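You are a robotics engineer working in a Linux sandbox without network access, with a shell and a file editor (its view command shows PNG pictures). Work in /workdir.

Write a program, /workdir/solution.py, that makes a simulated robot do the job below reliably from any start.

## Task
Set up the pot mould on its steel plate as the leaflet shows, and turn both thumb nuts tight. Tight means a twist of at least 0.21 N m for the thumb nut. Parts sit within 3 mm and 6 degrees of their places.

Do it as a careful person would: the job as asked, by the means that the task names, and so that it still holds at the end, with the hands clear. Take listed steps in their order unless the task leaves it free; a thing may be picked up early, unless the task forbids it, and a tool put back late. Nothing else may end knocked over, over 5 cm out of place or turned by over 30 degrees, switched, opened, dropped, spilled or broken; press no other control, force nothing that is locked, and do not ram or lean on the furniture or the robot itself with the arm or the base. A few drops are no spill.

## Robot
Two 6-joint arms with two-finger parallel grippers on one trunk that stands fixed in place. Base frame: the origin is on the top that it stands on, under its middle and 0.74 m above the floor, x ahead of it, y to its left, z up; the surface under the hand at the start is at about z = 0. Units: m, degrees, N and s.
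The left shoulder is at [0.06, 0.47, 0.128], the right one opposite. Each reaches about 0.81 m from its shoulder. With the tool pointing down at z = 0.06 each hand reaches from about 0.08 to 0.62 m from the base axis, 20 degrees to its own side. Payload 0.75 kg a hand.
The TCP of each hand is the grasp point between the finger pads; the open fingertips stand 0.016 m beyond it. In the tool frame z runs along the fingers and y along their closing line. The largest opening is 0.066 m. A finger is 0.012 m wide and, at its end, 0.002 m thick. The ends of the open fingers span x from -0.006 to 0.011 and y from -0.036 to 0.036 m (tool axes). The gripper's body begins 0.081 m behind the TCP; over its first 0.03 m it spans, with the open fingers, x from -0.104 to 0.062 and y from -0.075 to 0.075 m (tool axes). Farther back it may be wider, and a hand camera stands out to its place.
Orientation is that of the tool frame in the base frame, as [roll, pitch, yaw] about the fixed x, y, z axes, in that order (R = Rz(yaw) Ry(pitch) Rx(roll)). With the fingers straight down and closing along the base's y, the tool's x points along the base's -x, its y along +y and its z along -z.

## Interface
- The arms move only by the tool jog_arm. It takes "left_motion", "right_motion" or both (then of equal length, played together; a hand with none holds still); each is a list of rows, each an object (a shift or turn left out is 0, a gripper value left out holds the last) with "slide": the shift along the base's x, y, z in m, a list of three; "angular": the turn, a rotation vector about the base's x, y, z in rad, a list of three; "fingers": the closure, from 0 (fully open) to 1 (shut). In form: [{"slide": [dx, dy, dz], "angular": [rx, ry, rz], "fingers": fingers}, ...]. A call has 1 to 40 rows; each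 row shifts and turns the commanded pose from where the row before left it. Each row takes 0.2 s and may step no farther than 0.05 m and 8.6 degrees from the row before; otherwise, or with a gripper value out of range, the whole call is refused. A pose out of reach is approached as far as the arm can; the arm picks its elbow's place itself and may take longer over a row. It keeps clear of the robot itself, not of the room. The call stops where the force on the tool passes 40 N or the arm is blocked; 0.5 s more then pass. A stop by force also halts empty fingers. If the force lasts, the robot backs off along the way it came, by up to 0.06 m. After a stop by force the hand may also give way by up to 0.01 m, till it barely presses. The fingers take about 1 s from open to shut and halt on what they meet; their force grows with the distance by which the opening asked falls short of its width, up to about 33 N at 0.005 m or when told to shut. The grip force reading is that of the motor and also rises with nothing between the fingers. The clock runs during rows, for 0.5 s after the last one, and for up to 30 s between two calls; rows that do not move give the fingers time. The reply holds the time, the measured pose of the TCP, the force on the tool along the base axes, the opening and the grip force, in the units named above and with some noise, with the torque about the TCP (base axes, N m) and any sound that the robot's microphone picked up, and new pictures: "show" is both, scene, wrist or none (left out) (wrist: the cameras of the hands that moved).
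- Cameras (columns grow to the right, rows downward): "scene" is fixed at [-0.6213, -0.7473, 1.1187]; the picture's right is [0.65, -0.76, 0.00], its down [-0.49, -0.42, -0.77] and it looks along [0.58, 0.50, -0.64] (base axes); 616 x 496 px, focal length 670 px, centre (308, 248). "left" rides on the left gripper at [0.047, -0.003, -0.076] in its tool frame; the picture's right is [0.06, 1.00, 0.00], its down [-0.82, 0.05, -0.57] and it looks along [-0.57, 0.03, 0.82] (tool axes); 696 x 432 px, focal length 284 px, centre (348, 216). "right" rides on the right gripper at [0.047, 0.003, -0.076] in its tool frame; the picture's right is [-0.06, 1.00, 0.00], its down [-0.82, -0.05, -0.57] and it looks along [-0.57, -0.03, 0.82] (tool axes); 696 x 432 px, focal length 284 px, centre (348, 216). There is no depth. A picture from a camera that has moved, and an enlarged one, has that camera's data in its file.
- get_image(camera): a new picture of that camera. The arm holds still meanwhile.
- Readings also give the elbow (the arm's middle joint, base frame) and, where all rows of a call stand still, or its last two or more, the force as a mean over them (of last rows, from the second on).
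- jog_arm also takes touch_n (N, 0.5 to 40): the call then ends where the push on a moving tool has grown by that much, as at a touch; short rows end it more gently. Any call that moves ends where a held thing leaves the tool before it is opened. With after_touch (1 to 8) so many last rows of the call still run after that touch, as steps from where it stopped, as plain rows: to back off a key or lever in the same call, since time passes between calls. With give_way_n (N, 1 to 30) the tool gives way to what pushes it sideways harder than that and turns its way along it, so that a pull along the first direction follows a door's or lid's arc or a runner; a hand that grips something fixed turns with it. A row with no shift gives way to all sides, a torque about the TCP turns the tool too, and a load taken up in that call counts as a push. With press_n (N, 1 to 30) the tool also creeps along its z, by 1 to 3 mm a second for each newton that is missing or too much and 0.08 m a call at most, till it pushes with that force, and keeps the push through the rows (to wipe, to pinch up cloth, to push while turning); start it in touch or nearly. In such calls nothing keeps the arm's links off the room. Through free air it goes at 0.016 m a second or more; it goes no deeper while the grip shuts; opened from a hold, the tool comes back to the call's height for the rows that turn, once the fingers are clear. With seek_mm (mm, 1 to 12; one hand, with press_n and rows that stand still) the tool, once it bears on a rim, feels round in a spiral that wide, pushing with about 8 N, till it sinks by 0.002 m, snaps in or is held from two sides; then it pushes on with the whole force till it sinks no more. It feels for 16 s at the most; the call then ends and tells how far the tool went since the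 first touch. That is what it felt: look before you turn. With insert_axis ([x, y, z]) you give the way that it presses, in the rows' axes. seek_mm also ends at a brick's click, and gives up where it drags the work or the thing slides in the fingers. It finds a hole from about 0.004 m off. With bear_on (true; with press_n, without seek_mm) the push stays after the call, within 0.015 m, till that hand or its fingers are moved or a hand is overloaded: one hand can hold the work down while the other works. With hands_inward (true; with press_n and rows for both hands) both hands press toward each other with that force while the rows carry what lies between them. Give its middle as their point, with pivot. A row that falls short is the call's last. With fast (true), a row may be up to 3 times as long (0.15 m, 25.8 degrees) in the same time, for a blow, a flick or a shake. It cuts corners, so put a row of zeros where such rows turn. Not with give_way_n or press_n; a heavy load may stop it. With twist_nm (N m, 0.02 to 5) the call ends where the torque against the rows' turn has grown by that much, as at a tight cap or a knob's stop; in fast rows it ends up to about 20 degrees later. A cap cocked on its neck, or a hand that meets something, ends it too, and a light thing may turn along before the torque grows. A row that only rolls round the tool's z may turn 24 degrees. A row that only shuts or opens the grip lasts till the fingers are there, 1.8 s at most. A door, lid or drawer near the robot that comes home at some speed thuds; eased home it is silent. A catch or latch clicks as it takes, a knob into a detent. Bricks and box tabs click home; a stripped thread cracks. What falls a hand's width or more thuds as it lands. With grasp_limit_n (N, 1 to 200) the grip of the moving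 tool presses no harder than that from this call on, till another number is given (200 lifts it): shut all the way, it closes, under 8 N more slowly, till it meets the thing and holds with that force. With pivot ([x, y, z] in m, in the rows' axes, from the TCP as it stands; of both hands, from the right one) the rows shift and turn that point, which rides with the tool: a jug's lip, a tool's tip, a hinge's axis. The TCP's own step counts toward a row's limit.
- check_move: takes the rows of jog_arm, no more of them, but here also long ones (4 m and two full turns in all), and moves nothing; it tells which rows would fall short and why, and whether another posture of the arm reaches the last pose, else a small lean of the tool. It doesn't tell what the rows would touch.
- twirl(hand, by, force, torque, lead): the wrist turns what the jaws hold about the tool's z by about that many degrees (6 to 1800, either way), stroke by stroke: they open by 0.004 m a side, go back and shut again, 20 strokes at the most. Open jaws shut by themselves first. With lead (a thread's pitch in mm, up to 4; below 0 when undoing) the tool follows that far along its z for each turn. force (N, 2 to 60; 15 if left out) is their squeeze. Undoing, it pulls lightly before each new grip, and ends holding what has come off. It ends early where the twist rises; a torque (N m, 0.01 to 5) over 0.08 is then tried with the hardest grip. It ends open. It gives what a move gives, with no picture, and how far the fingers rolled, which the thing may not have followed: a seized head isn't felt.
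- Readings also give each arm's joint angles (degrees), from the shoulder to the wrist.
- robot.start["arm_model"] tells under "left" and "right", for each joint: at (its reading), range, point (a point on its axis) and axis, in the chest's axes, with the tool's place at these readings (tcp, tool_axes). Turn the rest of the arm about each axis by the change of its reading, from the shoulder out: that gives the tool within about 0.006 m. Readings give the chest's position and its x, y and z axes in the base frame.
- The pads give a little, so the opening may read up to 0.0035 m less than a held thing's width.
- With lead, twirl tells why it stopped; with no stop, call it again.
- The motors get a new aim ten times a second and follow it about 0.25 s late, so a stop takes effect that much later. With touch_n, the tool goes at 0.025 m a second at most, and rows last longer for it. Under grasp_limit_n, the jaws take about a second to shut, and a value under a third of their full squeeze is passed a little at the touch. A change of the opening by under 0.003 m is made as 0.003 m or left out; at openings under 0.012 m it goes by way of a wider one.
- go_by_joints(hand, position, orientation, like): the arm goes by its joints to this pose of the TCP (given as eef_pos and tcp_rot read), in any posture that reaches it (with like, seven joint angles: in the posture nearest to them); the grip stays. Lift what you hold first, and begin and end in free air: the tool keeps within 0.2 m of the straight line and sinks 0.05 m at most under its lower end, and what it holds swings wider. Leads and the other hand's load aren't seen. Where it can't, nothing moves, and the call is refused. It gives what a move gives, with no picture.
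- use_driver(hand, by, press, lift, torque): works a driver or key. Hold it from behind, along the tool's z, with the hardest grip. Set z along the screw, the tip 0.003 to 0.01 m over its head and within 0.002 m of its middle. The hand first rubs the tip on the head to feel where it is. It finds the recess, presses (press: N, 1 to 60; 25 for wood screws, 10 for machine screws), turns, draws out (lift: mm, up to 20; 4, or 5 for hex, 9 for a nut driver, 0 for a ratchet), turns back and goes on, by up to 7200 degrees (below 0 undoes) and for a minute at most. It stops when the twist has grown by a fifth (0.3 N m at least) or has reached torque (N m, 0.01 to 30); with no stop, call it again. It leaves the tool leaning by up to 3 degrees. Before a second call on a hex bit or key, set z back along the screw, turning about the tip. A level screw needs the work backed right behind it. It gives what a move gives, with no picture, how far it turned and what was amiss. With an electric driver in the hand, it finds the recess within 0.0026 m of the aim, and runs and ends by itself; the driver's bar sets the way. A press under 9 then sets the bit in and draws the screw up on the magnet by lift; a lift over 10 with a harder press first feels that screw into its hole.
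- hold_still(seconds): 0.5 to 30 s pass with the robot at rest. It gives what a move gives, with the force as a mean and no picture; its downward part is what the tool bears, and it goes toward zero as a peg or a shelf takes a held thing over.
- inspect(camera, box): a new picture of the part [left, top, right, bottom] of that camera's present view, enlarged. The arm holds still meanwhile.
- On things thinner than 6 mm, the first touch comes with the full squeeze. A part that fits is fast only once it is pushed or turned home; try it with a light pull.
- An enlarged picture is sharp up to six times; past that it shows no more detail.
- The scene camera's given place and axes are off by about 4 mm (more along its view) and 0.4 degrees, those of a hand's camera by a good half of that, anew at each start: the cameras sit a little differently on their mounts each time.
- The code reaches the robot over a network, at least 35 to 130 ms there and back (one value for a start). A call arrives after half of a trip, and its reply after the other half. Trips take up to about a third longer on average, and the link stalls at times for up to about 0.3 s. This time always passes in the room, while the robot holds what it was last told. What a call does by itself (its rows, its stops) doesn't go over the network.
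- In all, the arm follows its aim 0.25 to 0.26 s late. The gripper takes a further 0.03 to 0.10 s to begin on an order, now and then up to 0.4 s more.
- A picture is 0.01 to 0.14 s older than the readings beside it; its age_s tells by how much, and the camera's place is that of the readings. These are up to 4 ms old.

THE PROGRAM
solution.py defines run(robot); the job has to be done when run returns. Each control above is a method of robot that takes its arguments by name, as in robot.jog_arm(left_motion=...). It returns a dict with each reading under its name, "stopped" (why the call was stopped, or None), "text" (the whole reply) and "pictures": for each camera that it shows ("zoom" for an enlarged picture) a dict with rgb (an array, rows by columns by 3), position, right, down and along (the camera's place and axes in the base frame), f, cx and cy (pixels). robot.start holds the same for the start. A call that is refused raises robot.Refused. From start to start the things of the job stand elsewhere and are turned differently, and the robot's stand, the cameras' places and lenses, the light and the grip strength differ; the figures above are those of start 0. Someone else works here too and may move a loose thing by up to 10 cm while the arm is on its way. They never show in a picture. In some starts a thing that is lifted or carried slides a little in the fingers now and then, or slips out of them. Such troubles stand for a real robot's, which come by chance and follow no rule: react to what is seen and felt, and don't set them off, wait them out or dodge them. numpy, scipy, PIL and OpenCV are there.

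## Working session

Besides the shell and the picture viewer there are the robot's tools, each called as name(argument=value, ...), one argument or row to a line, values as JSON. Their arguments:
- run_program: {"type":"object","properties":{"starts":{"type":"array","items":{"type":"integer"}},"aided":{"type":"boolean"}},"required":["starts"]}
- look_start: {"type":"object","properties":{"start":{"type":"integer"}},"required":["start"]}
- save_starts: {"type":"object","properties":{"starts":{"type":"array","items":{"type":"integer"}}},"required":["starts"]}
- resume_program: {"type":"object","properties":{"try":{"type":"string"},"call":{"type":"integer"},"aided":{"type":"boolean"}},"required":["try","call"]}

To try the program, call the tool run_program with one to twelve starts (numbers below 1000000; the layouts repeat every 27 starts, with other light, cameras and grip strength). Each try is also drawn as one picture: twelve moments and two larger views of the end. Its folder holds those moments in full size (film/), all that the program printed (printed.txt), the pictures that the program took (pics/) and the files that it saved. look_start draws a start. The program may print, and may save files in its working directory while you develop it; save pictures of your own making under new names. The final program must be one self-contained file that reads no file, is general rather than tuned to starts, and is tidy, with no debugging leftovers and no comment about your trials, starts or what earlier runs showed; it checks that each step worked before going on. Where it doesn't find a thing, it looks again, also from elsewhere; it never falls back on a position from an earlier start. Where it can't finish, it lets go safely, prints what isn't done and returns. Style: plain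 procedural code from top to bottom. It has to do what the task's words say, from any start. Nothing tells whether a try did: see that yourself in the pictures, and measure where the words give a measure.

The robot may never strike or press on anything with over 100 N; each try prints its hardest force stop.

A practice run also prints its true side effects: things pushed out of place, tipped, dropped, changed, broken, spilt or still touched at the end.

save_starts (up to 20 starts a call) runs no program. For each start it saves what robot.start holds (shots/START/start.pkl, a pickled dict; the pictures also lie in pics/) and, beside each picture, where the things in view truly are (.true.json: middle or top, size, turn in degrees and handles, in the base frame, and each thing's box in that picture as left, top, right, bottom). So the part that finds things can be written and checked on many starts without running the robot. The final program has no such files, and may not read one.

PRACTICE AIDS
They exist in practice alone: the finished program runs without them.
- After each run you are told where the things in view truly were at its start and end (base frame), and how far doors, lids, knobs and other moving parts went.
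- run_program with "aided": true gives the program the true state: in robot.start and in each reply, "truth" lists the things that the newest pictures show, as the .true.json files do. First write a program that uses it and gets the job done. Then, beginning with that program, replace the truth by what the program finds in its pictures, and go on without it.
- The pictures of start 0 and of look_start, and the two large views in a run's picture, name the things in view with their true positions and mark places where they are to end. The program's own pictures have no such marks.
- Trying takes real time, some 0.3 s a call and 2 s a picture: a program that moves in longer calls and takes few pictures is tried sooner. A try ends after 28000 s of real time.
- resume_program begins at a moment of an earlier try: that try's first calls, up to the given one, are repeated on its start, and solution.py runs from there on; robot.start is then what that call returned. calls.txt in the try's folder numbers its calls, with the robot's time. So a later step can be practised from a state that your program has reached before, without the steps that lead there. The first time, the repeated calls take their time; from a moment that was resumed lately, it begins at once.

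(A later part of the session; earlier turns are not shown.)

View /workdir/runs/037_start14/film.png

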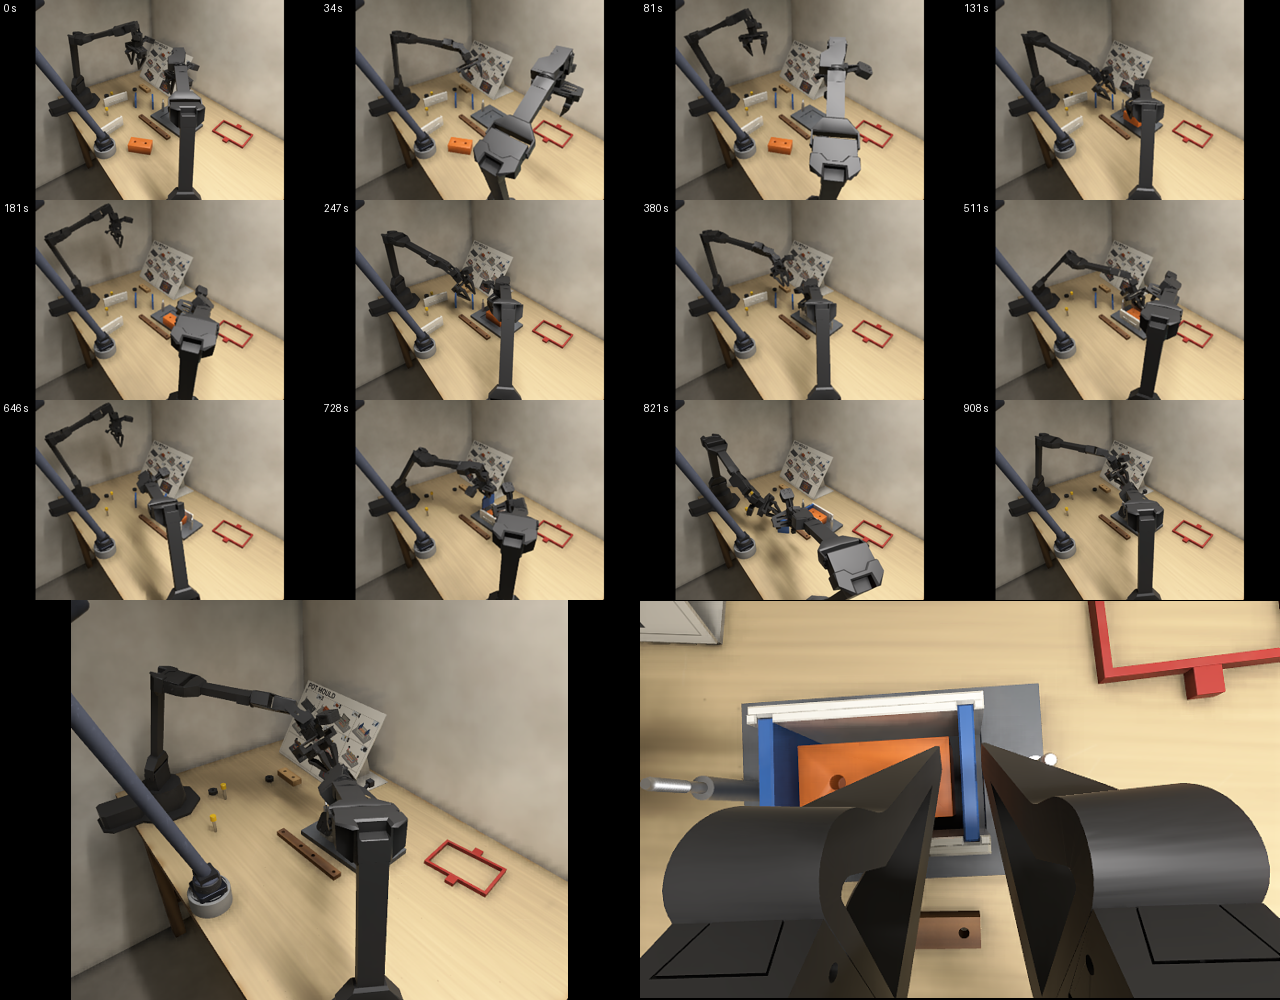

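```bash
cd /workdir && for s in 2 6; do echo "== $s"; grep -E "SETBACK|DROP|EXP|CLOSE|PLAN|changed|MOVED|PLATE|END|SURVEY|FAILED" runs/037_start$s/log.txt | sed -E 's/k[0-9]+ //g; s/ +/ /g' | tail -n +13 | cut -c1-190; done
```

```text
== 2
[115] PLAN core right seated tilt 0 cost 0.1 grip [ 0. 0. 33.] [ 0.012 -0.144 -0. ] [ 0.298 -0.047 0.01 ] [0. 0. 1.]
[143] EXP dropping core [ 0.086 -0.111 0.079]
[147] DROP core [ 0.17 -0.099 0.054]
[147] SETBACK the core has slipped out of the fingers
[175] SURVEY 2 core 67.3 -142.6 7.7 / 10.7 -1.9 30.1
[202] CLOSE core 68.3 -139.9 9.7 / 3.8 14.4 -149.7 [-0.09 -0.17 0.98] TRUE mould core [0.072, -0.145, 0.033] yaw -151.0 tilt 11 [0.0, 0.065]
[202] PLAN core right seated tilt 0 cost 0.6 grip [ 0. 0. 33.] [ 0.068 -0.14 0.01 ] [ 0.298 -0.047 0.01 ] [0. 0. 1.]
[258] PLAN long wall left seated tilt 10 cost 0.5 grip [ 0. 0. 50.] [0.127 0.237 0. ] [ 0.307 -0.001 0.01 ] [0. 0. 1.]
[291] EXP dropping long wall [0.188 0.149 0.138]
[294] DROP long wall [0.255 0.087 0.153]
[294] SETBACK the long wall has slipped out of the fingers
[319] SURVEY 2 long wall 263.1 143.3 8.7 / 55.0 -77.8 -71.8
[354] CLOSE long wall 202.2 146.0 6.0 /-64.7 76.0 -76.0 [ 0. -1. -0.] TRUE long wall [0.237, 0.141, 0.008] yaw -100.0 tilt 90 [0.0, 0.016]
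[354] PLAN long wall left seated tilt 28 cost 2.7 grip [-15. 0. 50.] [0.192 0.287 0. ] [ 0.288 -0.092 0.01 ] [-0. -0. 1.]
[375] PLAN long wall left seated tilt 20 cost 1.0 grip [ 0. 0. 50.] [ 0.186 0.287 -0. ] [ 0.307 -0.001 0.01 ] [0. 0. 1.]
[449] PLAN long wall right transfer tilt 90 cost 14.0 grip [-45. -9. 31.] [0.202 0.146 0.006] [ 0.171 -0.127 0.078] [1. 0. 0.]
[518] PLAN long wall right seated tilt 36 cost 3.2 grip [ 0. 0. 50.] [ 0.17 -0.125 0.078] [ 0.288 -0.092 0.01 ] [-0. -0. 1.]
[591] PLAN end wall left seated tilt 0 cost 0.2 grip [ 0. 0. 54.] [0.303 0.173 0. ] [ 0.233 -0.033 0.01 ] [-0. 0. 1.]
[618] EXP dropping end wall [0.293 0.021 0.158]
[621] DROP end wall [ 0.278 -0.012 0.121]
[621] SETBACK the end wall has slipped out of the fingers
[645] SURVEY 2 end wall 284.3 181.1 10.0 / 71.4 70.9 68.3
[675] CLOSE end wall 345.2 179.0 5.0 /-69.2 -69.3 69.3 [-0. -1. 0.] TRUE end wall [0.318, 0.177, 0.005] yaw 90.0 tilt 90 [0.0, 0.01]
[675] PLAN end wall left seated tilt 0 cost 0.3 grip [ 0. 0. 54.] [0.251 0.33 0. ] [ 0.233 -0.033 0.01 ] [ 0. -0. 1.]
[737] SETBACK a long wall has fallen over
[744] PLAN set down end wall [0.247 0.331 0. ] [ 0. -0. 1.]
[799] SURVEY 2 long wall 307.2 7.6 37.4 / 18.5 149.5 88.0
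[826] CLOSE long wall 308.2 4.7 35.4 /-117.4 13.3 -6.5 [-0.02 -0.88 -0.47] TRUE long wall [0.317, 0.031, 0.021] yaw 167.0 tilt 129 [-0.004, 0.047]
[826] PLAN long wall left transfer tilt 90 cost 14.0 grip [-5. -9. 31.] [0.308 0.005 0.035] [ 0.181 -0.152 0.078] [-1. 0. 0.]
[870] SURVEY 2 long wall 309.7 7.0 34.2 / 16.3 149.8 86.9
[898] CLOSE long wall 307.7 4.3 29.9 / 16.3 144.4 93.8 [-0. 0.91 -0.41] TRUE long wall [0.317, 0.031, 0.021] yaw 167.0 tilt 129 [-0.004, 0.047]
[898] PLAN long wall left transfer tilt 90 cost 9.0 grip [ 1. 10. 31.] [0.308 0.004 0.03 ] [0.18 0.149 0.01 ] [0. 1. 0.]
[944] SURVEY 2 long wall 308.2 8.9 30.5 / 16.2 150.2 86.0
[972] CLOSE long wall 308.3 8.0 40.7 / 19.2 153.7 81.3 [ 0.02 0.82 -0.57] TRUE long wall [0.317, 0.031, 0.021] yaw 167.0 tilt 129 [-0.004, 0.047]
[972] PLAN long wall left transfer tilt 90 cost 9.9 grip [25. 7. 31.] [0.308 0.008 0.041] [0.18 0.149 0.01 ] [0. 1. 0.]
[1042] PLAN long wall left transfer tilt 90 cost 9.6 grip [-1. 5. 31.] [0.182 0.149 0.01 ] [0.212 0.181 0.078] [-1. 0. 0.]
[1057] MOVED nut -1.0520082380221143 5.634473032780425
[1065] SURVEY 1 nut 207.1 112.8 0.0 / 0.0 -0.0 102.6
[1065] PLAN long wall left transfer tilt 90 cost 9.6 grip [-1. 5. 31.] [0.18 0.15 0.01] [0.129 0.173 0.078] [-1. 0. 0.]
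[1097] changed -0.3 3.3 -5.1 / -3.2 0.5 4.2 False
[1097] SETBACK the long wall has slid too far in the fingers
[1101] PLAN set down long wall [0.179 0.15 0.01 ] [-0. 1. -0.]
[1135] PLAN long wall left transfer tilt 90 cost 10.6 grip [-24. 5. 31.] [0.178 0.149 0.01 ] [ 0.181 -0.148 0.078] [1. 0. 0.]
[1175] SURVEY 2 long wall 181.5 212.7 7.8 / 82.8 0.3 -0.6
[1205] CLOSE long wall 178.4 149.4 13.3 / 0.5 134.1 120.1 [ 0. 0.99 -0.11] TRUE long wall [0.184, 0.179, 0.008] yaw 180.0 tilt 97 [-0.004, 0.019]
[1205] PLAN long wall left transfer tilt 90 cost 12.7 grip [20. 9. 31.] [0.178 0.149 0.013] [ 0.119 -0.148 0.078] [-1. 0. 0.]
[1279] PLAN long wall right transfer tilt 36 cost 5.4 grip [ 0. 0. 50.] [ 0.123 -0.15 0.078] [ 0.121 -0.211 0. ] [0. 0. 1.]
[1335] PLAN long wall right seated tilt 0 cost 0.2 grip [ 0. 0. 50.] [ 0.12 -0.212 0. ] [ 0.307 -0.001 0.01 ] [0. 0. 1.]
[1400] PLAN end wall left seated tilt 10 cost 0.3 grip [ 0. 0. 54.] [0.251 0.33 0. ] [ 0.233 -0.033 0.01 ] [ 0. -0. 1.]
[1464] PLAN end wall left transfer tilt 90 cost 11.0 grip [ -5. -10. 31.] [0.345 0.179 0.005] [0.331 0.09 0.044] [-1. 0. 0.]
[1537] PLAN end wall left seated tilt 36 cost 2.8 grip [ 0. 0. 54.] [0.332 0.089 0.044] [ 0.363 -0.06 0.01 ] [ 0. -0. 1.]
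[1602] PLAN collar right seated tilt 0 cost 0.6 grip [ 0. 69. 16.] [ 0.34 -0.277 0. ] [ 0.298 -0.047 0.04 ] [0. 0. 1.]
[1625] EXP dropping collar [ 0.362 -0.253 0.077]
[1629] DROP collar [ 0.39 -0.195 0.104]
[1629] SETBACK the collar has slipped out of the fingers
[1654] SURVEY 2 collar 371.6 -235.4 1.0 / -0.1 -0.2 -0.0
[1682] CLOSE collar 370.9 -233.9 0.0 / -0.0 -0.0 -179.9 [0. 0. 1.] TRUE collar [0.373, -0.236, 0.006] yaw 0.0 tilt 0 [0.0, 0.012]
[1682] PLAN collar right seated tilt 0 cost 0.6 grip [ 0. 69. 16.] [ 0.371 -0.234 0. ] [ 0.298 -0.047 0.04 ] [0. 0. 1.]
[1737] PLAN bar left seated tilt 20 cost 3.1 grip [-46. -0. 15.] [0.094 0.005 0. ] [ 0.298 -0.047 0.072] [-0. -0. 1.]
[1762] EXP dropping bar [ 0.099 -0.011 0.111]
[1766] DROP bar [ 0.14 -0.055 0.133]
[1766] SETBACK the bar has slipped out of the fingers
[1790] SURVEY 2 bar 98.3 -13.1 -0.4 / -2.4 1.7 -86.8
[1823] CLOSE bar 98.6 -12.6 0.0 / -0.0 0.0 -86.8 [ 0. -0. 1.] TRUE clamp bar [0.103, -0.013, 0.007] yaw -87.0 tilt 0 [0.0, 0.014]
[1823] PLAN bar right seated tilt 10 cost 2.5 grip [45. 0. 14.] [ 0.099 -0.013 0. ] [ 0.298 -0.047 0.072] [0. 0. 1.]
[1915] PLAN pin left seated tilt 10 cost 0.3 grip [ 0. 0. 57.] [ 0.276 0.45 -0. ] [ 0.272 -0.041 0.044] [-0. 0. 1.]
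[1943] EXP dropping pin [0.383 0.254 0.151]
[1947] DROP pin [0.342 0.046 0.119]
[1947] SETBACK the pin has slipped out of the fingers
[1971] SURVEY 2 pin 252.7 267.2 26.9 /-23.3 85.3 24.9
[2012] CLOSE pin 251.9 263.1 4.8 /-24.1 81.9 26.6 [-1. -0. 0.1] TRUE drain pin [0.285, 0.28, 0.008] yaw 114.0 tilt 85 [-0.007, 0.023]
[2012] PLAN pin left seated tilt 20 cost 1.0 grip [ 0. 0. 57.] [ 0.073 0.259 -0. ] [ 0.272 -0.041 0.044] [-0. -0. 1.]
[2094] PLAN pin left transfer tilt 90 cost 9.4 grip [-4. 0. 50.] [0.252 0.263 0.005] [0.09 0.12 0.005] [-1. 0. 0.1]
[2151] PLAN pin left seated tilt 45 cost 5.1 grip [-5. 0. 62.] [0.091 0.117 0.005] [ 0.323 -0.052 0.044] [ 0. -0. 1.]
[2222] PLAN nut left seated tilt 0 cost 0.2 grip [ 0. 0. 17.] [-0.051 0.211 -0. ] [ 0.192 -0.024 0.094] [0. 0. 1.]
[2254] EXP dropping nut [-0.056 0.172 0.11 ]
[2258] DROP nut [-0.047 0.129 0.16 ]
[2258] SETBACK the nut has slipped out of the fingers
[2284] SURVEY 2 nut 184.0 -12.3 18.0 /167.8 -56.9 -4.5
[2337] SURVEY 2 nut 410.6 -61.7 19.4 /159.7 19.8 34.4
[2366] CLOSE nut 418.2 -51.1 22.3 /-163.2 -16.0 19.4 [-0.2 -0.28 -0.94] TRUE thumb nut [0.211, 0.11, 0.009] yaw -165.0 tilt 0 [0.0, 0.018]
[2366] SETBACK no hand can bring the nut to its seat
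[2403] SURVEY 2 nut 182.4 -10.0 17.9 /164.2 -66.0 3.4
[2456] SURVEY 2 nut 417.8 -61.8 19.4 / 18.4 -166.4 -1.5
[2484] CLOSE nut 415.9 -45.5 20.3 /-152.4 -80.8 -9.6 [ 0.16 -0.06 -0.99] TRUE thumb nut [0.211, 0.11, 0.009] yaw -165.0 tilt 0 [0.0, 0.018]
[2484] SETBACK no hand can bring the nut to its seat
[2524] SURVEY 2 nut 415.8 -64.3 19.1 /-120.3 -127.8 8.6
[2553] CLOSE nut 419.5 -41.3 20.9 /-150.9 -79.6 13.1 [-0.06 -0.21 -0.98] TRUE thumb nut [0.211, 0.11, 0.009] yaw -165.0 tilt 0 [0.0, 0.018]
[2553] SETBACK no hand can bring the nut to its seat
[2590] SURVEY 2 nut 417.1 -57.4 17.8 /158.9 78.6 2.2
[2618] CLOSE nut 381.8 -0.1 9.1 / 11.3 3.6 97.1 [0.09 0.16 0.98] TRUE thumb nut [0.211, 0.11, 0.009] yaw -165.0 tilt 0 [0.0, 0.018]
[2618] SETBACK no hand can bring the nut to its seat
[2618] FAILED no hand can bring the nut to its seat
[2633] END real 1920 cpu 407
== 6
[97] PLAN core left transfer tilt 45 cost 7.8 grip [38. 0. 33.] [ 0.522 -0.109 -0. ] [ 0.12 -0.24 0. ] [0. 0. 1.]
[139] EXP dropping core [ 0.472 -0.15 0.102]
[142] DROP core [ 0.424 -0.193 0.146]
[142] SETBACK the core has slipped out of the fingers
[167] SURVEY 2 core 540.8 -172.7 -3.7 / 0.1 -0.6 -130.2
[195] CLOSE core 539.0 -169.1 0.0 / -0.0 -0.0 49.9 [-0. -0. 1.] TRUE mould core [0.54, -0.168, 0.023] yaw 50.0 tilt 0 [0.0, 0.046]
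[195] PLAN core right seated tilt 10 cost 0.2 grip [ 0. 0. 33.] [ 0.539 -0.169 0. ] [ 0.326 -0.03 0.01 ] [-0. 0. 1.]
[260] PLAN long wall left seated tilt 10 cost 0.3 grip [ 0. 0. 50.] [0.145 0.153 0. ] [ 0.28 -0.028 0.01 ] [ 0. -0. 1.]
[285] EXP dropping long wall [0.188 0.076 0.11 ]
[288] DROP long wall [0.242 0.009 0.082]
[288] SETBACK the long wall has slipped out of the fingers
[321] SURVEY 3 long wall 196.2 88.7 13.0 / 6.2 3.6 -113.7
[387] SURVEY 3 long wall 194.1 81.3 4.1 / 1.0 1.2 -114.3
[419] CLOSE long wall 328.8 42.0 24.5 / -1.2 138.0 109.2 [-0.06 0.97 -0.23] TRUE long wall [0.195, 0.083, 0.031] yaw -114.0 tilt 0 [0.0, 0.062]
[419] PLAN long wall left transfer tilt 90 cost 11.2 grip [-1. 5. 31.] [0.329 0.042 0.024] [0.097 0.009 0.078] [-1. 0. 0.]
[471] SURVEY 3 long wall 308.6 26.5 14.5 /-71.7 -68.0 67.9
[545] SURVEY 4 long wall 305.0 26.6 30.2 /-73.5 -68.2 67.8
[578] CLOSE long wall -117.4 247.6 72.1 /140.5 78.2 32.9 [ 0.21 0.42 -0.88] TRUE long wall [0.129, 0.272, 0.031] yaw -6.0 tilt 0 [0.0, 0.062]
[578] PLAN long wall left seated tilt 20 cost 1.0 grip [ 0. 0. 50.] [0.127 0.274 0. ] [ 0.372 -0.032 0.01 ] [-0. 0. 1.]
[644] PLAN long wall left transfer tilt 135 cost 11.9 grip [ 0. 0. 12.] [-0.117 0.248 0.072] [ 0.111 -0.037 0.078] [1. 0. 0.]
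[707] SURVEY 3 long wall 194.9 85.2 49.9 /148.3 96.9 1.2
[773] SURVEY 3 long wall 196.2 82.3 3.7 / 0.3 0.7 -114.4
[835] SURVEY 3 long wall 196.0 80.2 63.3 /146.9 94.5 5.0
[867] CLOSE long wall -133.4 282.4 68.8 /132.1 66.5 42.1 [ 0.25 0.6 -0.76] TRUE long wall [0.195, 0.083, 0.031] yaw -114.0 tilt 0 [0.0, 0.062]
[867] PLAN long wall left transfer tilt 90 cost 13.9 grip [-25. 4. 31.] [-0.133 0.282 0.069] [0.113 0.039 0.078] [1. 0. 0.]
[923] SURVEY 4 long wall 198.6 90.8 17.4 / 12.1 7.3 -111.3
[952] CLOSE long wall -50.3 171.4 86.8 /135.5 61.7 43.8 [ 0.3 0.58 -0.76] TRUE long wall [0.195, 0.083, 0.031] yaw -114.0 tilt 0 [0.0, 0.062]
[952] PLAN long wall left transfer tilt 90 cost 12.0 grip [ 0. 4. 31.] [-0.05 0.171 0.087] [0.113 0.039 0.078] [1. 0. 0.]
[1000] SURVEY 3 long wall 308.6 28.8 14.8 /-71.3 -69.6 66.2
[1063] SURVEY 3 long wall 194.1 76.9 67.1 /148.0 95.6 10.1
[1156] SURVEY 6 long wall 194.5 84.2 76.0 /140.2 86.2 -15.1
[1188] CLOSE long wall 320.7 75.0 12.3 / 1.3 -121.1 125.1 [ 0.08 -1. 0.03] TRUE long wall [0.375, -0.031, 0.041] yaw 88.0 tilt 0 [0.01, 0.072]
[1188] SETBACK no hand can bring the long wall to its seat
[1237] SURVEY 3 long wall 195.8 88.0 69.8 /-98.1 150.2 0.2
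[1300] SURVEY 3 long wall 195.3 80.1 4.5 / 0.9 1.2 -114.5
[1361] SURVEY 3 long wall 195.1 80.2 3.6 / -0.0 0.6 -114.4
[1390] CLOSE long wall -71.2 200.8 81.9 /127.2 86.2 36.3 [ 0.15 0.54 -0.82] TRUE long wall [0.195, 0.083, 0.031] yaw -114.0 tilt 0 [0.0, 0.062]
[1390] PLAN long wall left transfer tilt 135 cost 11.3 grip [ 0. 0. 12.] [-0.071 0.201 0.082] [ 0.111 -0.037 0.078] [1. 0. 0.]
[1449] SURVEY 3 long wall 306.7 35.4 42.6 / 76.9 -88.1 -55.0
[1480] CLOSE long wall 192.3 82.1 62.0 /-151.5 -97.2 0.0 [-0. -0. -1.] TRUE long wall [0.195, 0.083, 0.031] yaw -114.0 tilt 0 [0.0, 0.062]
[1480] PLAN long wall left transfer tilt 135 cost 9.6 grip [ 0. 0. 12.] [0.192 0.082 0.062] [0.097 0.051 0.078] [1. 0. 0.]
[1545] PLAN long wall right seated tilt 36 cost 3.0 grip [ 0. 0. 50.] [0.097 0.048 0.078] [ 0.28 -0.028 0.01 ] [ 0. -0. 1.]
[1615] PLAN end wall left seated tilt 0 cost 0.2 grip [ 0. 0. 54.] [ 0.316 0.277 -0. ] [0.329 0.036 0.01 ] [-0. -0. 1.]
[1645] EXP dropping end wall [0.372 0.213 0.182]
[1648] DROP end wall [0.397 0.173 0.22 ]
[1648] SETBACK the end wall has slipped out of the fingers
[1672] SURVEY 2 end wall 437.0 152.4 25.2 / -6.8 -143.6 99.7
[1698] CLOSE end wall 436.7 153.3 28.1 / -6.0 -143.9 98.6 [ 0.04 -0.93 -0.36] TRUE end wall [0.434, 0.126, 0.017] yaw -6.0 tilt 111 [0.0, 0.035]
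[1698] PLAN end wall left transfer tilt 90 cost 10.9 grip [ 1. -9. 31.] [0.437 0.153 0.028] [0.181 0.15 0.005] [ 0. -1. -0.]
[1754] PLAN end wall left seated tilt 0 cost 0.2 grip [ 0. 0. 54.] [ 0.309 0.164 -0. ] [0.329 0.036 0.01 ] [-0. -0. 1.]
[1820] PLAN end wall left transfer tilt 90 cost 11.3 grip [-4. -9. 31.] [0.181 0.148 0.005] [0.112 0.038 0.044] [-1. 0. 0.]
[1876] PLAN end wall left transfer tilt 36 cost 5.6 grip [ 0. 0. 54.] [0.112 0.036 0.044] [ 0.12 -0.09 0. ] [0. 0. 1.]
[1928] PLAN end wall right seated tilt 0 cost 0.1 grip [ 0. 0. 54.] [ 0.119 -0.094 0. ] [ 0.323 -0.096 0.01 ] [0. 0. 1.]
[1981] SETBACK a long wall has fallen over
[2006] SURVEY 2 end wall 346.6 35.5 74.3 / -3.4 -179.0 -11.3
[2017] SURVEY 3 long wall 307.8 -40.8 44.1 /-66.7 -71.6 61.8
[2043] CLOSE end wall 335.3 -6.8 51.6 /-107.3 2.3 -3.7 [ 0.02 -0.95 -0.3 ] TRUE end wall [0.33, 0.036, 0.041] yaw -3.0 tilt 0 [0.01, 0.072]
[2074] CLOSE long wall 278.5 -46.6 39.6 /-64.9 67.5 -75.2 [ 0.02 -1. 0.09] TRUE long wall [0.279, -0.028, 0.041] yaw 88.0 tilt 180 [0.01, 0.072]
[2074] SETBACK no hand can bring the long wall to its seat
[2126] SURVEY 3 long wall 308.7 -26.9 22.7 / 76.2 -73.4 -71.2
[2156] CLOSE long wall 311.9 85.8 24.1 / -5.5 132.1 -121.5 [ 0.04 -1. -0.08] TRUE long wall [0.279, -0.028, 0.041] yaw 88.0 tilt 180 [0.01, 0.072]
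[2156] SETBACK no hand can bring the end wall to its seat
[2196] SURVEY 2 end wall 335.5 74.0 37.5 / 86.6 -13.2 3.8
[2223] CLOSE end wall 331.2 38.7 15.3 / 5.7 -1.4 -179.2 [-0.06 0.02 1. ] TRUE end wall [0.33, 0.036, 0.041] yaw -3.0 tilt 0 [0.01, 0.072]
[2223] PLAN end wall left transfer tilt 0 cost 3.6 grip [ 0. 0. 54.] [0.331 0.039 0.015] [0.09 0.03 0. ] [0. 0. 1.]
[2259] changed -0.8 0.8 17.4 / -0.7 -0.7 0.1 True
[2267] changed -0.8 0.7 17.9 / -0.7 -0.7 0.1 True
[2276] SETBACK no hand can bring the end wall to its seat
[2312] SURVEY 2 end wall 328.9 -53.3 44.7 /112.1 -6.9 2.9
[2338] CLOSE end wall 319.8 -107.7 16.1 /-59.9 -5.4 -8.0 [ 0.14 -0.85 0.5 ] TRUE end wall [0.325, -0.095, 0.041] yaw -2.0 tilt 0 [0.01, 0.072]
[2338] SETBACK no hand can bring the end wall to its seat
[2372] SURVEY 2 end wall 322.7 -45.9 4.7 / -5.4 -115.8 136.2
[2400] CLOSE end wall 322.3 -95.7 12.3 / -0.0 0.0 177.8 [-0. 0. 1.] TRUE end wall [0.325, -0.095, 0.041] yaw -2.0 tilt 0 [0.01, 0.072]
[2400] PLAN end wall right transfer tilt 36 cost 7.4 grip [30. 0. 54.] [ 0.322 -0.096 0.012] [ 0.12 -0.15 0. ] [0. 0. 1.]
[2454] SETBACK no hand can bring the long wall to its seat
[2497] SURVEY 2 long wall 207.9 -26.5 23.3 / 67.2 69.3 71.0
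[2525] CLOSE long wall 206.6 -27.5 19.8 / 66.1 68.0 72.2 [0. 1. 0.06] TRUE long wall [0.239, -0.027, 0.02] yaw 92.0 tilt 87 [0.01, 0.029]
[2525] SETBACK no hand can bring the long wall to its seat
[2569] SURVEY 2 long wall 206.8 -26.5 20.1 / 65.9 69.3 70.4
[2598] CLOSE long wall 206.8 -27.7 19.6 / 66.1 68.0 72.1 [0. 1. 0.06] TRUE long wall [0.239, -0.027, 0.02] yaw 92.0 tilt 87 [0.01, 0.029]
[2598] SETBACK no hand can bring the long wall to its seat
[2641] SURVEY 2 long wall 269.6 -26.2 23.2 / 71.3 -70.2 -66.8
[2672] CLOSE long wall 206.5 -28.1 18.8 / 66.1 68.1 71.9 [-0. 1. 0.06] TRUE long wall [0.239, -0.027, 0.02] yaw 92.0 tilt 87 [0.01, 0.029]
[2672] SETBACK no hand can bring the long wall to its seat
[2672] FAILED no hand can bring the long wall to its seat
[2697] END real 1933 cpu 490
```

```bash
cd /workdir && grep -E "DROP|slipped" runs/0[0-3][0-6]_*/log.txt runs/0[0-2][7-9]_*/log.txt 2>/dev/null | sed -E 's/k[0-9]+ //g; s/ +/ /g; s/runs\///; s/\/log.txt//' | cut -c1-150 | head -50; for s in 7 8 9 10 11 14; do echo "== $s"; grep -E "DROP|EXP" runs/037_start$s/log.txt | sed -E 's/k[0-9]+ //g; s/ +/ /g' | tr '\n' ';'| cut -c1-900; echo; done
```

```text
024_start31:[861] DROP bar [0.13 0.043 0.053]
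031_start33:[892] DROP collar [ 0.406 -0.176 0.092]
031_start33:[1237] DROP collar [ 0.303 -0.125 0.047]
035_start54:[183] DROP long wall [0.359 0.445 0.06 ]
035_start54:[183] SETBACK the long wall has slipped out of the fingers
035_start59:[137] DROP core [ 0.17 -0.252 0.056]
035_start59:[137] SETBACK the core has slipped out of the fingers
== 7
[143] EXP dropping core [ 0.232 -0.16 0.115];[147] DROP core [ 0.253 -0.114 0.094];[310] EXP dropping long wall [0.249 0.185 0.115];[313] DROP long wall [0.214 0.143 0.119];[1896] EXP dropping end wall [0.384 0.123 0.174];[1899] DROP end wall [0.37 0.059 0.152];[2312] EXP dropping collar [ 0.497 -0.196 0.147];[2316] DROP collar [ 0.468 -0.141 0.153];[2600] EXP dropping bar [ 0.278 -0.095 0.14 ];[2603] DROP bar [ 0.323 -0.108 0.159];

== 8
[140] EXP dropping core [ 0.215 -0.179 0.096];[144] DROP core [ 0.284 -0.121 0.074];[386] EXP dropping long wall [0.167 0.095 0.124];[390] DROP long wall [ 0.181 -0. 0.127];[768] EXP dropping end wall [0.393 0.13 0.122];[771] DROP end wall [0.418 0.089 0.131];[1100] EXP dropping collar [ 0.419 -0.174 0.165];[1104] DROP collar [ 0.39 -0.125 0.172];[1281] EXP dropping bar [ 0.306 -0.119 0.147];[1285] DROP bar [ 0.323 -0.106 0.124];

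== 9
[140] EXP dropping core [ 0.17 -0.044 0.204];[144] DROP core [ 0.257 -0.016 0.224];[291] EXP dropping long wall [0.229 0.231 0.12 ];[294] DROP long wall [0.253 0.13 0.105];[617] EXP dropping end wall [0.328 0.082 0.162];[620] DROP end wall [0.316 0.07 0.113];[1725] EXP dropping collar [ 0.397 -0.135 0.135];[1728] DROP collar [ 0.388 -0.076 0.163];[1864] EXP dropping bar [0.166 0.045 0.105];[1867] DROP bar [0.178 0.039 0.118];[2145] EXP dropping pin [0.37 0.081 0.135];[2148] DROP pin [0.359 0.025 0.128];[2409] EXP dropping nut [0.274 0.415 0.081];[2413] DROP nut [0.329 0.301 0.11 ];

== 10
[139] EXP dropping core [ 0.142 -0.161 0.085];[142] DROP core [ 0.217 -0.097 0.07 ];[284] EXP dropping long wall [0.203 0.005 0.115];[287] DROP long wall [ 0.279 -0.046 0.084];[609] EXP dropping end wall [0.365 0.099 0.179];[612] DROP end wall [0.357 0.055 0.148];[1237] EXP dropping collar [ 0.445 -0.295 0.091];[1240] DROP collar [ 0.47 -0.225 0.126];[1327] DROP collar [ 0.476 -0.212 0.111];[1457] EXP dropping bar [ 0.265 -0.019 0.108];[1461] DROP bar [ 0.313 -0.005 0.12 ];

== 11
[135] EXP dropping core [ 0.143 -0.008 0.218];[139] DROP core [0.2 0.013 0.154];[284] EXP dropping long wall [0.067 0.203 0.093];[288] DROP long wall [0.138 0.107 0.072];[1103] EXP dropping end wall [0.312 0.144 0.175];[1106] DROP end wall [0.299 0.104 0.144];[1405] EXP dropping collar [ 0.403 -0.117 0.14 ];[1408] DROP collar [ 0.355 -0.042 0.168];[2537] EXP dropping bar [ 0.151 -0.01 0.092];[2540] DROP bar [0.183 0.006 0.127];

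== 14
[131] EXP dropping core [ 0.363 -0.071 0.074];[134] DROP core [ 0.385 -0.054 0.057];[274] EXP dropping long wall [0.201 0.019 0.091];[277] DROP long wall [0.28 0.004 0.061];[597] EXP dropping end wall [0.442 0.121 0.165];[600] DROP end wall [0.471 0.098 0.176];
```

```bash
cd /workdir && cat src/find.py
```

```text
# ---------------------------------------------------------------- finding things by colour and outline
# A colour is log(red / green), log(blue / green) and log(green), each less that of the table.

COLOURS = {
    "table": ((-0.03, -0.05, -0.15), (0.03, 0.05, 0.15)),
    "leaflet": ((-0.17, 0.07, -1.3), (-0.01, 0.32, 0.8)),
    "plate": ((-0.18, 0.17, -0.7), (-0.07, 0.33, -0.15)),
    "collar": ((0.33, -0.16, -1.7), (0.95, 0.25, -0.35)),
    "core": ((0.17, -0.6, -1.3), (0.65, -0.12, 0.05)),
    "end wall": ((-0.8, 0.31, -1.3), (-0.14, 0.9, 0.15)),
    "bar": ((0.095, -0.27, -1.5), (0.3, 0.07, -0.33)),
    "holder": ((0.05, -0.24, -1.0), (0.18, -0.08, 0.14)),
    "long wall": ((-0.14, 0.07, -0.22), (-0.02, 0.26, 0.5)),
    "pin": ((-0.06, -1.4, -0.7), (0.2, -0.35, 0.45)),
    "nut": ((-0.16, -0.03, -1.7), (0.05, 0.31, -0.5)),
}
RANDOM = np.random.default_rng(1)


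def points_at(view, pixels, height):
    """Where the rays through these pixels come down to this height, or are 3 m long."""
    T = world(view["camera"])
    rays = np.c_[(pixels - view["centre"]) / view["f"], np.ones(len(pixels))] @ T[:3, :3].T
    return T[:3, 3] + rays * np.minimum((T[2, 3] - height) / np.maximum(-rays[:, 2], 1e-6), 3)[:, None]


def ground_in(view):
    """Where the rays through every fourth pixel meet the table's plane."""
    columns, rows = view["size"] // 4
    return points_at(view, (np.mgrid[:columns, :rows].T.reshape(-1, 2) + 0.5) * view["size"] / (columns, rows) - 0.5, 0)


def full_mask(view, coarse, margin=0):
    mask = cv2.resize(np.uint8(coarse).reshape(view["size"][::-1] // 4), tuple(view["size"]), interpolation=cv2.INTER_NEAREST)
    return cv2.dilate(mask, np.ones((2 * margin + 1,) * 2, np.uint8)) > 0


def covered_by(view, bodies, margin):
    """The mask of the pixels that show these bodies, or lie within the margin of them."""
    return full_mask(view, hidden(world(view["camera"])[:3, 3], ground_in(view), bodies), margin)


def within_cell(points):
    return (points[:, 0] > -0.25) & (points[:, 0] < CELL["back limit"]) & (abs(points[:, 1]) < SIDE_WALL)


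def colours_in(view):
    """Each pixel's colour, in thousandths, against that of the table nearby."""
    if "colours" not in view:
        red, green, blue = cv2.split(np.log(cv2.GaussianBlur(np.float32(view["rgb"]), (0, 0), 0.8) + 12))
        colour, ground = cv2.merge([red - green, blue - green, green]), ground_in(view)
        view["screened"], view["table"] = covered_by(view, view["robot"], 4), full_mask(view, within_cell(ground))
        small, usable = colour[::4, ::4], (view["table"] & ~view["screened"])[::4, ::4]
        warm = small[usable & (abs(small - (0.13, -0.3, 5.1)) < (0.12, 0.2, 0.9)).all(2)]
        warm = warm[warm[:, 1] <= np.percentile(warm[:, 1], 70)] if len(warm) > 50 else [(0.13, -0.3, 5.1)]
        table = np.median(warm, 0)
        for tolerance, blur in (((0.045, 0.075, 0.6), 25), ((0.035, 0.06, 0.3), 9)):
            wood = np.float32((abs(small - table) < tolerance).all(2) & usable)[..., None]
            share = cv2.GaussianBlur(wood, (0, 0), blur)[..., None]
            table = (cv2.GaussianBlur(small * wood, (0, 0), blur) + 0.01 * table) / (share + 0.01)
        view["colours"] = np.int16(1000 * (colour - cv2.resize(np.float32(table), tuple(view["size"]))))
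    return view["colours"]


def has_colour(view, kind):
    low, high = (tuple(int(1000 * value) for value in corner) for corner in COLOURS[kind])
    return (cv2.inRange(colours_in(view), low, high) > 0) & ~view["screened"]


def colour_fit(view, kind):
    """For each pixel 1 if it has this kind's colour, -1 if it has the table's, and else a little under 0."""
    own, table = has_colour(view, kind), has_colour(view, "table")
    return np.float32(1.15) * own - np.float32(0.85) * (table & ~own) - np.float32(0.15) * ~view["screened"]


def colour_map(view, thing, on_others):
    """The colour's fit where no other thing accounts for it. With on_others the thing may lie on those of other colours."""
    match, others = colour_fit(view, thing["kind"]), standing(thing)[1:]
    alike = [other for other in others if not on_others or other["kind"] in ("leaflet", thing["kind"])]
    match = np.where(covered_by(view, others, 1), np.maximum(match, 0), match) if on_others else match
    return match * (view["table"] & ~covered_by(view, alike, 2))


def colour_scores(views, maps, shape, poses):
    """For each pose the area of the thing's colour that it covers, less a share of that round it, and its area in view."""
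    scores, areas = np.zeros(len(poses)), np.zeros(len(poses))
    skin, faces, count = shape["skin"], shape["faces"], len(shape["skin"])
    points = np.float32(np.c_[np.r_[skin, skin + 0.5 * (skin - skin.mean(0))], np.ones(2 * count)].T)
    for view, match in zip(views, maps):
        seen = inv(world(view["camera"]))[:3] @ poses
        eyes = -(seen[:, None, :, 3] @ seen[:, :, :3])[:, 0]
        facing = np.maximum(eyes @ faces.T - (faces * skin).sum(1), 0) / np.linalg.norm(eyes - skin.mean(0), axis=1)[:, None]
        x, y, z = (np.float32(seen[:, k]) @ points for k in range(3))
        scale, (cx, cy) = np.float32(view["f"]) / np.maximum(z, 1e-3), np.float32(view["centre"])
        values = cv2.remap(match, cx + x * scale, cy + y * scale, cv2.INTER_LINEAR)
        scores += (facing * (values[:, :count] - 0.7 * np.maximum(values[:, count:], 0))).sum(1)
        areas += (facing * (values[:, :count] != 0)).sum(1)
    return scores / 0.7, areas


def on_table(poses, shape):
    """The poses, raised or lowered till the shape touches the table."""
    poses[:, 2, 3] = -(poses[:, 2, :3] @ shape["corners"].T).min(1)
    return poses


def likely_poses(views, maps, thing, fallen):
    """A few poses in which the thing best covers patches of its colour: upright on the table, or fallen anyhow."""
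    shape, seeds = thing["shape"], []
    middle = shape["skin"].mean(0)
    rests = np.array(resting_turns() if fallen else [pose()])
    for view, match in zip(views, maps):
        pixels = np.argwhere(match > 0.3)[:, ::-1]
        count = min(8 * len(pixels), (9000 if fallen else 6000) // len(views))
        if count:
            poses = rests[RANDOM.integers(len(rests), size=count)]
            poses[:, :3, :3] = turn(np.outer(RANDOM.uniform(0, 2 * np.pi, count), (0, 0, 1))) @ poses[:, :3, :3]
            offsets = (on_table(poses, shape)[:, :3, :3] @ RANDOM.choice(shape["skin"], count)[..., None])[..., 0]
            poses[:, 2, 3] += fallen * RANDOM.choice([0, 0, 0, 0.013, 0.04, 0.07, 0.09], count)
            centres = points_at(view, pixels[RANDOM.integers(len(pixels), size=count)], poses[:, 2, 3] + offsets[:, 2])
            poses[:, :3, 3] = centres - offsets
            seeds.append(poses)
    if not seeds:
        return []
    seeds = np.concatenate(seeds)
    best = []
    for T in seeds[np.argsort(-colour_scores(views, maps, shape, seeds)[0])][:600]:
        apart = [np.linalg.norm(carry(T, middle) - carry(other, middle)) > 0.8 * shape["radius"] for other in best]
        if len(best) < 12 and apart.count(False) < (4 if fallen else 2):
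            best.append(T)
    best = np.array(best)
    for scale in 0.72 ** np.arange(11):
        sigma = scale * np.r_[0.3 * shape["radius"] * np.array([1, 1, 0.5 * fallen]), 0.25 * fallen, 0.25 * fallen, 0.3]
        d = RANDOM.normal(size=(len(best), 60, 6)) * sigma * RANDOM.integers(2, size=(len(best), 60, 6))
        d[:, 0] = 0
        poses, d = np.repeat(best, 60, 0), d.reshape(-1, 6)
        centres = poses[:, :3, :3] @ middle + poses[:, :3, 3] + d[:, :3]
        poses[:, :3, :3] = turn(d[:, 3:]) @ poses[:, :3, :3]
        poses[:, :3, 3] = centres - poses[:, :3, :3] @ middle
        poses[:, 2, 3] = np.maximum(poses[:, 2, 3], on_table(poses.copy(), shape)[:, 2, 3])
        scores = colour_scores(views, maps, shape, poses)[0].reshape(len(best), 60)
        best = poses[np.arange(len(best)) * 60 + scores.argmax(1)]
    scores, areas = colour_scores(views, maps, shape, best)
    log("   likely", thing["kind"], (scores * 1e4).round(1), (scores / (areas + 1e-9)).round(2))  #DEV
    return [best[k] for k in np.argsort(-scores) if scores[k] > max(0.12 * areas[k], 0.25 * scores.max(), 1e-5)]


def resting_turns():
    return [spin("x", angle) for angle in (0, 90, 180, 270)] + [spin("y", angle) for angle in (90, 270)]


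def half_turn(shape, axis):
    """The pose that turns the shape half round about its middle."""
    middle = shape["middle"] * (0, 0, 1)
    return pose(middle) @ spin(axis, 180) @ pose(-middle)


def look_alikes(thing):
    """The poses in which the thing shows about the same patch of colour as in its own."""
    kind, T, shape = thing["kind"], thing["T"], thing["shape"]
    if kind == "pin" and thing["fell"]:
        head = shape["skin"].mean(0)
        turns = [pose()] + [spin("z", yaw) @ spin("y", 85) for yaw in range(0, 360, 12)]
        return [T] + [pose(carry(T, head)) @ other @ pose(-head) for other in turns]
    turns = [spin("z", yaw) for yaw in {"long wall": (0, 180), "nut": (0, 15, 30)}.get(kind, (0,))]
    if thing["fell"] and kind not in ("collar", "bar"):
        turns += [half_turn(shape, "x") @ other for other in turns]
    return [T @ other for other in turns]


def fit_thing(views, thing, reach, camera_doubt):
    """Fit the thing's outline from about reach mm off. Gives the share of it that was matched and the number of points."""
    bodies, views = standing()[1:], [dict(view, camera=node(world(view["camera"]))) for view in views]
    turns = ranged(1, 1 / 3) * min(12, np.degrees(reach * MM / thing["shape"]["radius"]))
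    search_near(views, thing, ranged(reach, min(reach / 4, 4)), turns, bodies)
    doubt = spread(reach, 6) if thing["fell"] else spread((reach, reach, 0.1), (0.05, 0.05, 5))
    free = [(thing, thing["T"], doubt)] + [(view["camera"], view["camera"]["T"], camera_doubt) for view in views]
    _, share, count = fit(views, [thing], bodies, free, [r for r in (12, 8, 5, 3, 2, 1.3) if r <= 0.7 * reach + 1])
    return share[0], count[0]


def find(thing, views, roughly=False):
    """Look for the thing in these views and note its pose. Roughly, the cameras may be some degrees off."""
    thing["T"], shape, fallen = None, thing["shape"], thing["fell"]
    maps = [colour_map(view, thing, fallen) for view in views]
    best, tried = (0, 0, None), []
    for guess in likely_poses(views, maps, thing, fallen):
        if any(np.linalg.norm(gap(guess, other) * (1, 1, 1, 0.03, 0.03, 0.03)) < 0.004 for other in tried) or len(tried) > 5:
            continue
        tried.append(guess)
        sizes = [colour_scores([view], [match], shape, guess[None])[1][0] * view["f"] / np.linalg.norm(gap(world(view["camera"]), guess)[:3])
                 for view, match in zip(views, maps)]
        near = [views[k] for k in np.argsort(sizes)[-4:]]
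        thing["T"] = guess
        for thing["T"] in look_alikes(thing):
            share, count = fit_thing(near, thing, max(6, 60 * shape["radius"] * (1 + roughly)), spread(4, 1))
            score, area = colour_scores(views, maps, shape, thing["T"][None])
            log("    try", thing["kind"], fmt(gap(pose(), thing["T"])), round(share, 2), count, (score / (area + 1e-9)).round(2))  #DEV
            if share > 0.44 + 12 / (count + 25) and score[0] > 0.05 * area[0] and share ** 4 * count > best[0]:
                best = share ** 4 * count, share, thing["T"]
        if best[1] > 0.7 and not fallen:
            break
    thing["T"] = best[2]
    return thing["T"] is not None


def find_leaflet(leaflet, views):
    """Look for the leaflet, which stands facing the robot: first for its printed face, then for its outline and ruled lines."""
    face = np.array([on_board(x, up) for x in np.linspace(-190, 190, 12) for up in np.linspace(20, 280, 7)]) * MM
    beside = np.array([on_board(x, up) for x in (-245, 245) for up in np.linspace(40, 280, 7)]
                      + [on_board(x, up) for x in np.linspace(-190, 190, 12) for up in (-25, 330)]) * MM
    grid = pose_grid(flat(0.55, 0, -90), (0.55, 0, 0), ranged(300, 15), ranged(450, 15), [0], [0], [0], ranged(12, 12))
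    scores = np.zeros(len(grid))
    for view in views:
        paper = np.float32(has_colour(view, "leaflet"))
        printed = cv2.blur(np.float32(edge_field(view, 2).max(0) > 128), (15, 15))
        match = np.minimum(cv2.blur(paper, (15, 15)) / 0.3, printed / 0.25).clip(0, 1) - 0.5
        match = cv2.copyMakeBorder((match * ~view["screened"])[1:-1, 1:-1], 1, 1, 1, 1, cv2.BORDER_CONSTANT)
        scores += sample(match, project(view, carry_all(grid, face))[0]).mean(1)
        scores -= sample(np.maximum(match, 0), project(view, carry_all(grid, beside))[0]).mean(1)
    best, tried = (0, None), []
    for T in grid[np.argsort(-scores)[:60]]:
        if len(tried) < 3 and all(np.linalg.norm(gap(T, other)[:3]) > 0.04 for other in tried):
            tried.append(T)
            leaflet["T"] = T
            share, count = fit_thing(views, leaflet, 32, spread(4, 1))
            log("    leaflet", fmt(gap(pose(), T)), fmt(gap(pose(), leaflet["T"])), round(share, 2), count)  #DEV
            if share > max(0.5, best[0]) and count > 150:
                best = share, leaflet["T"]
    leaflet["T"] = best[1]
    return best[1] is not None
```

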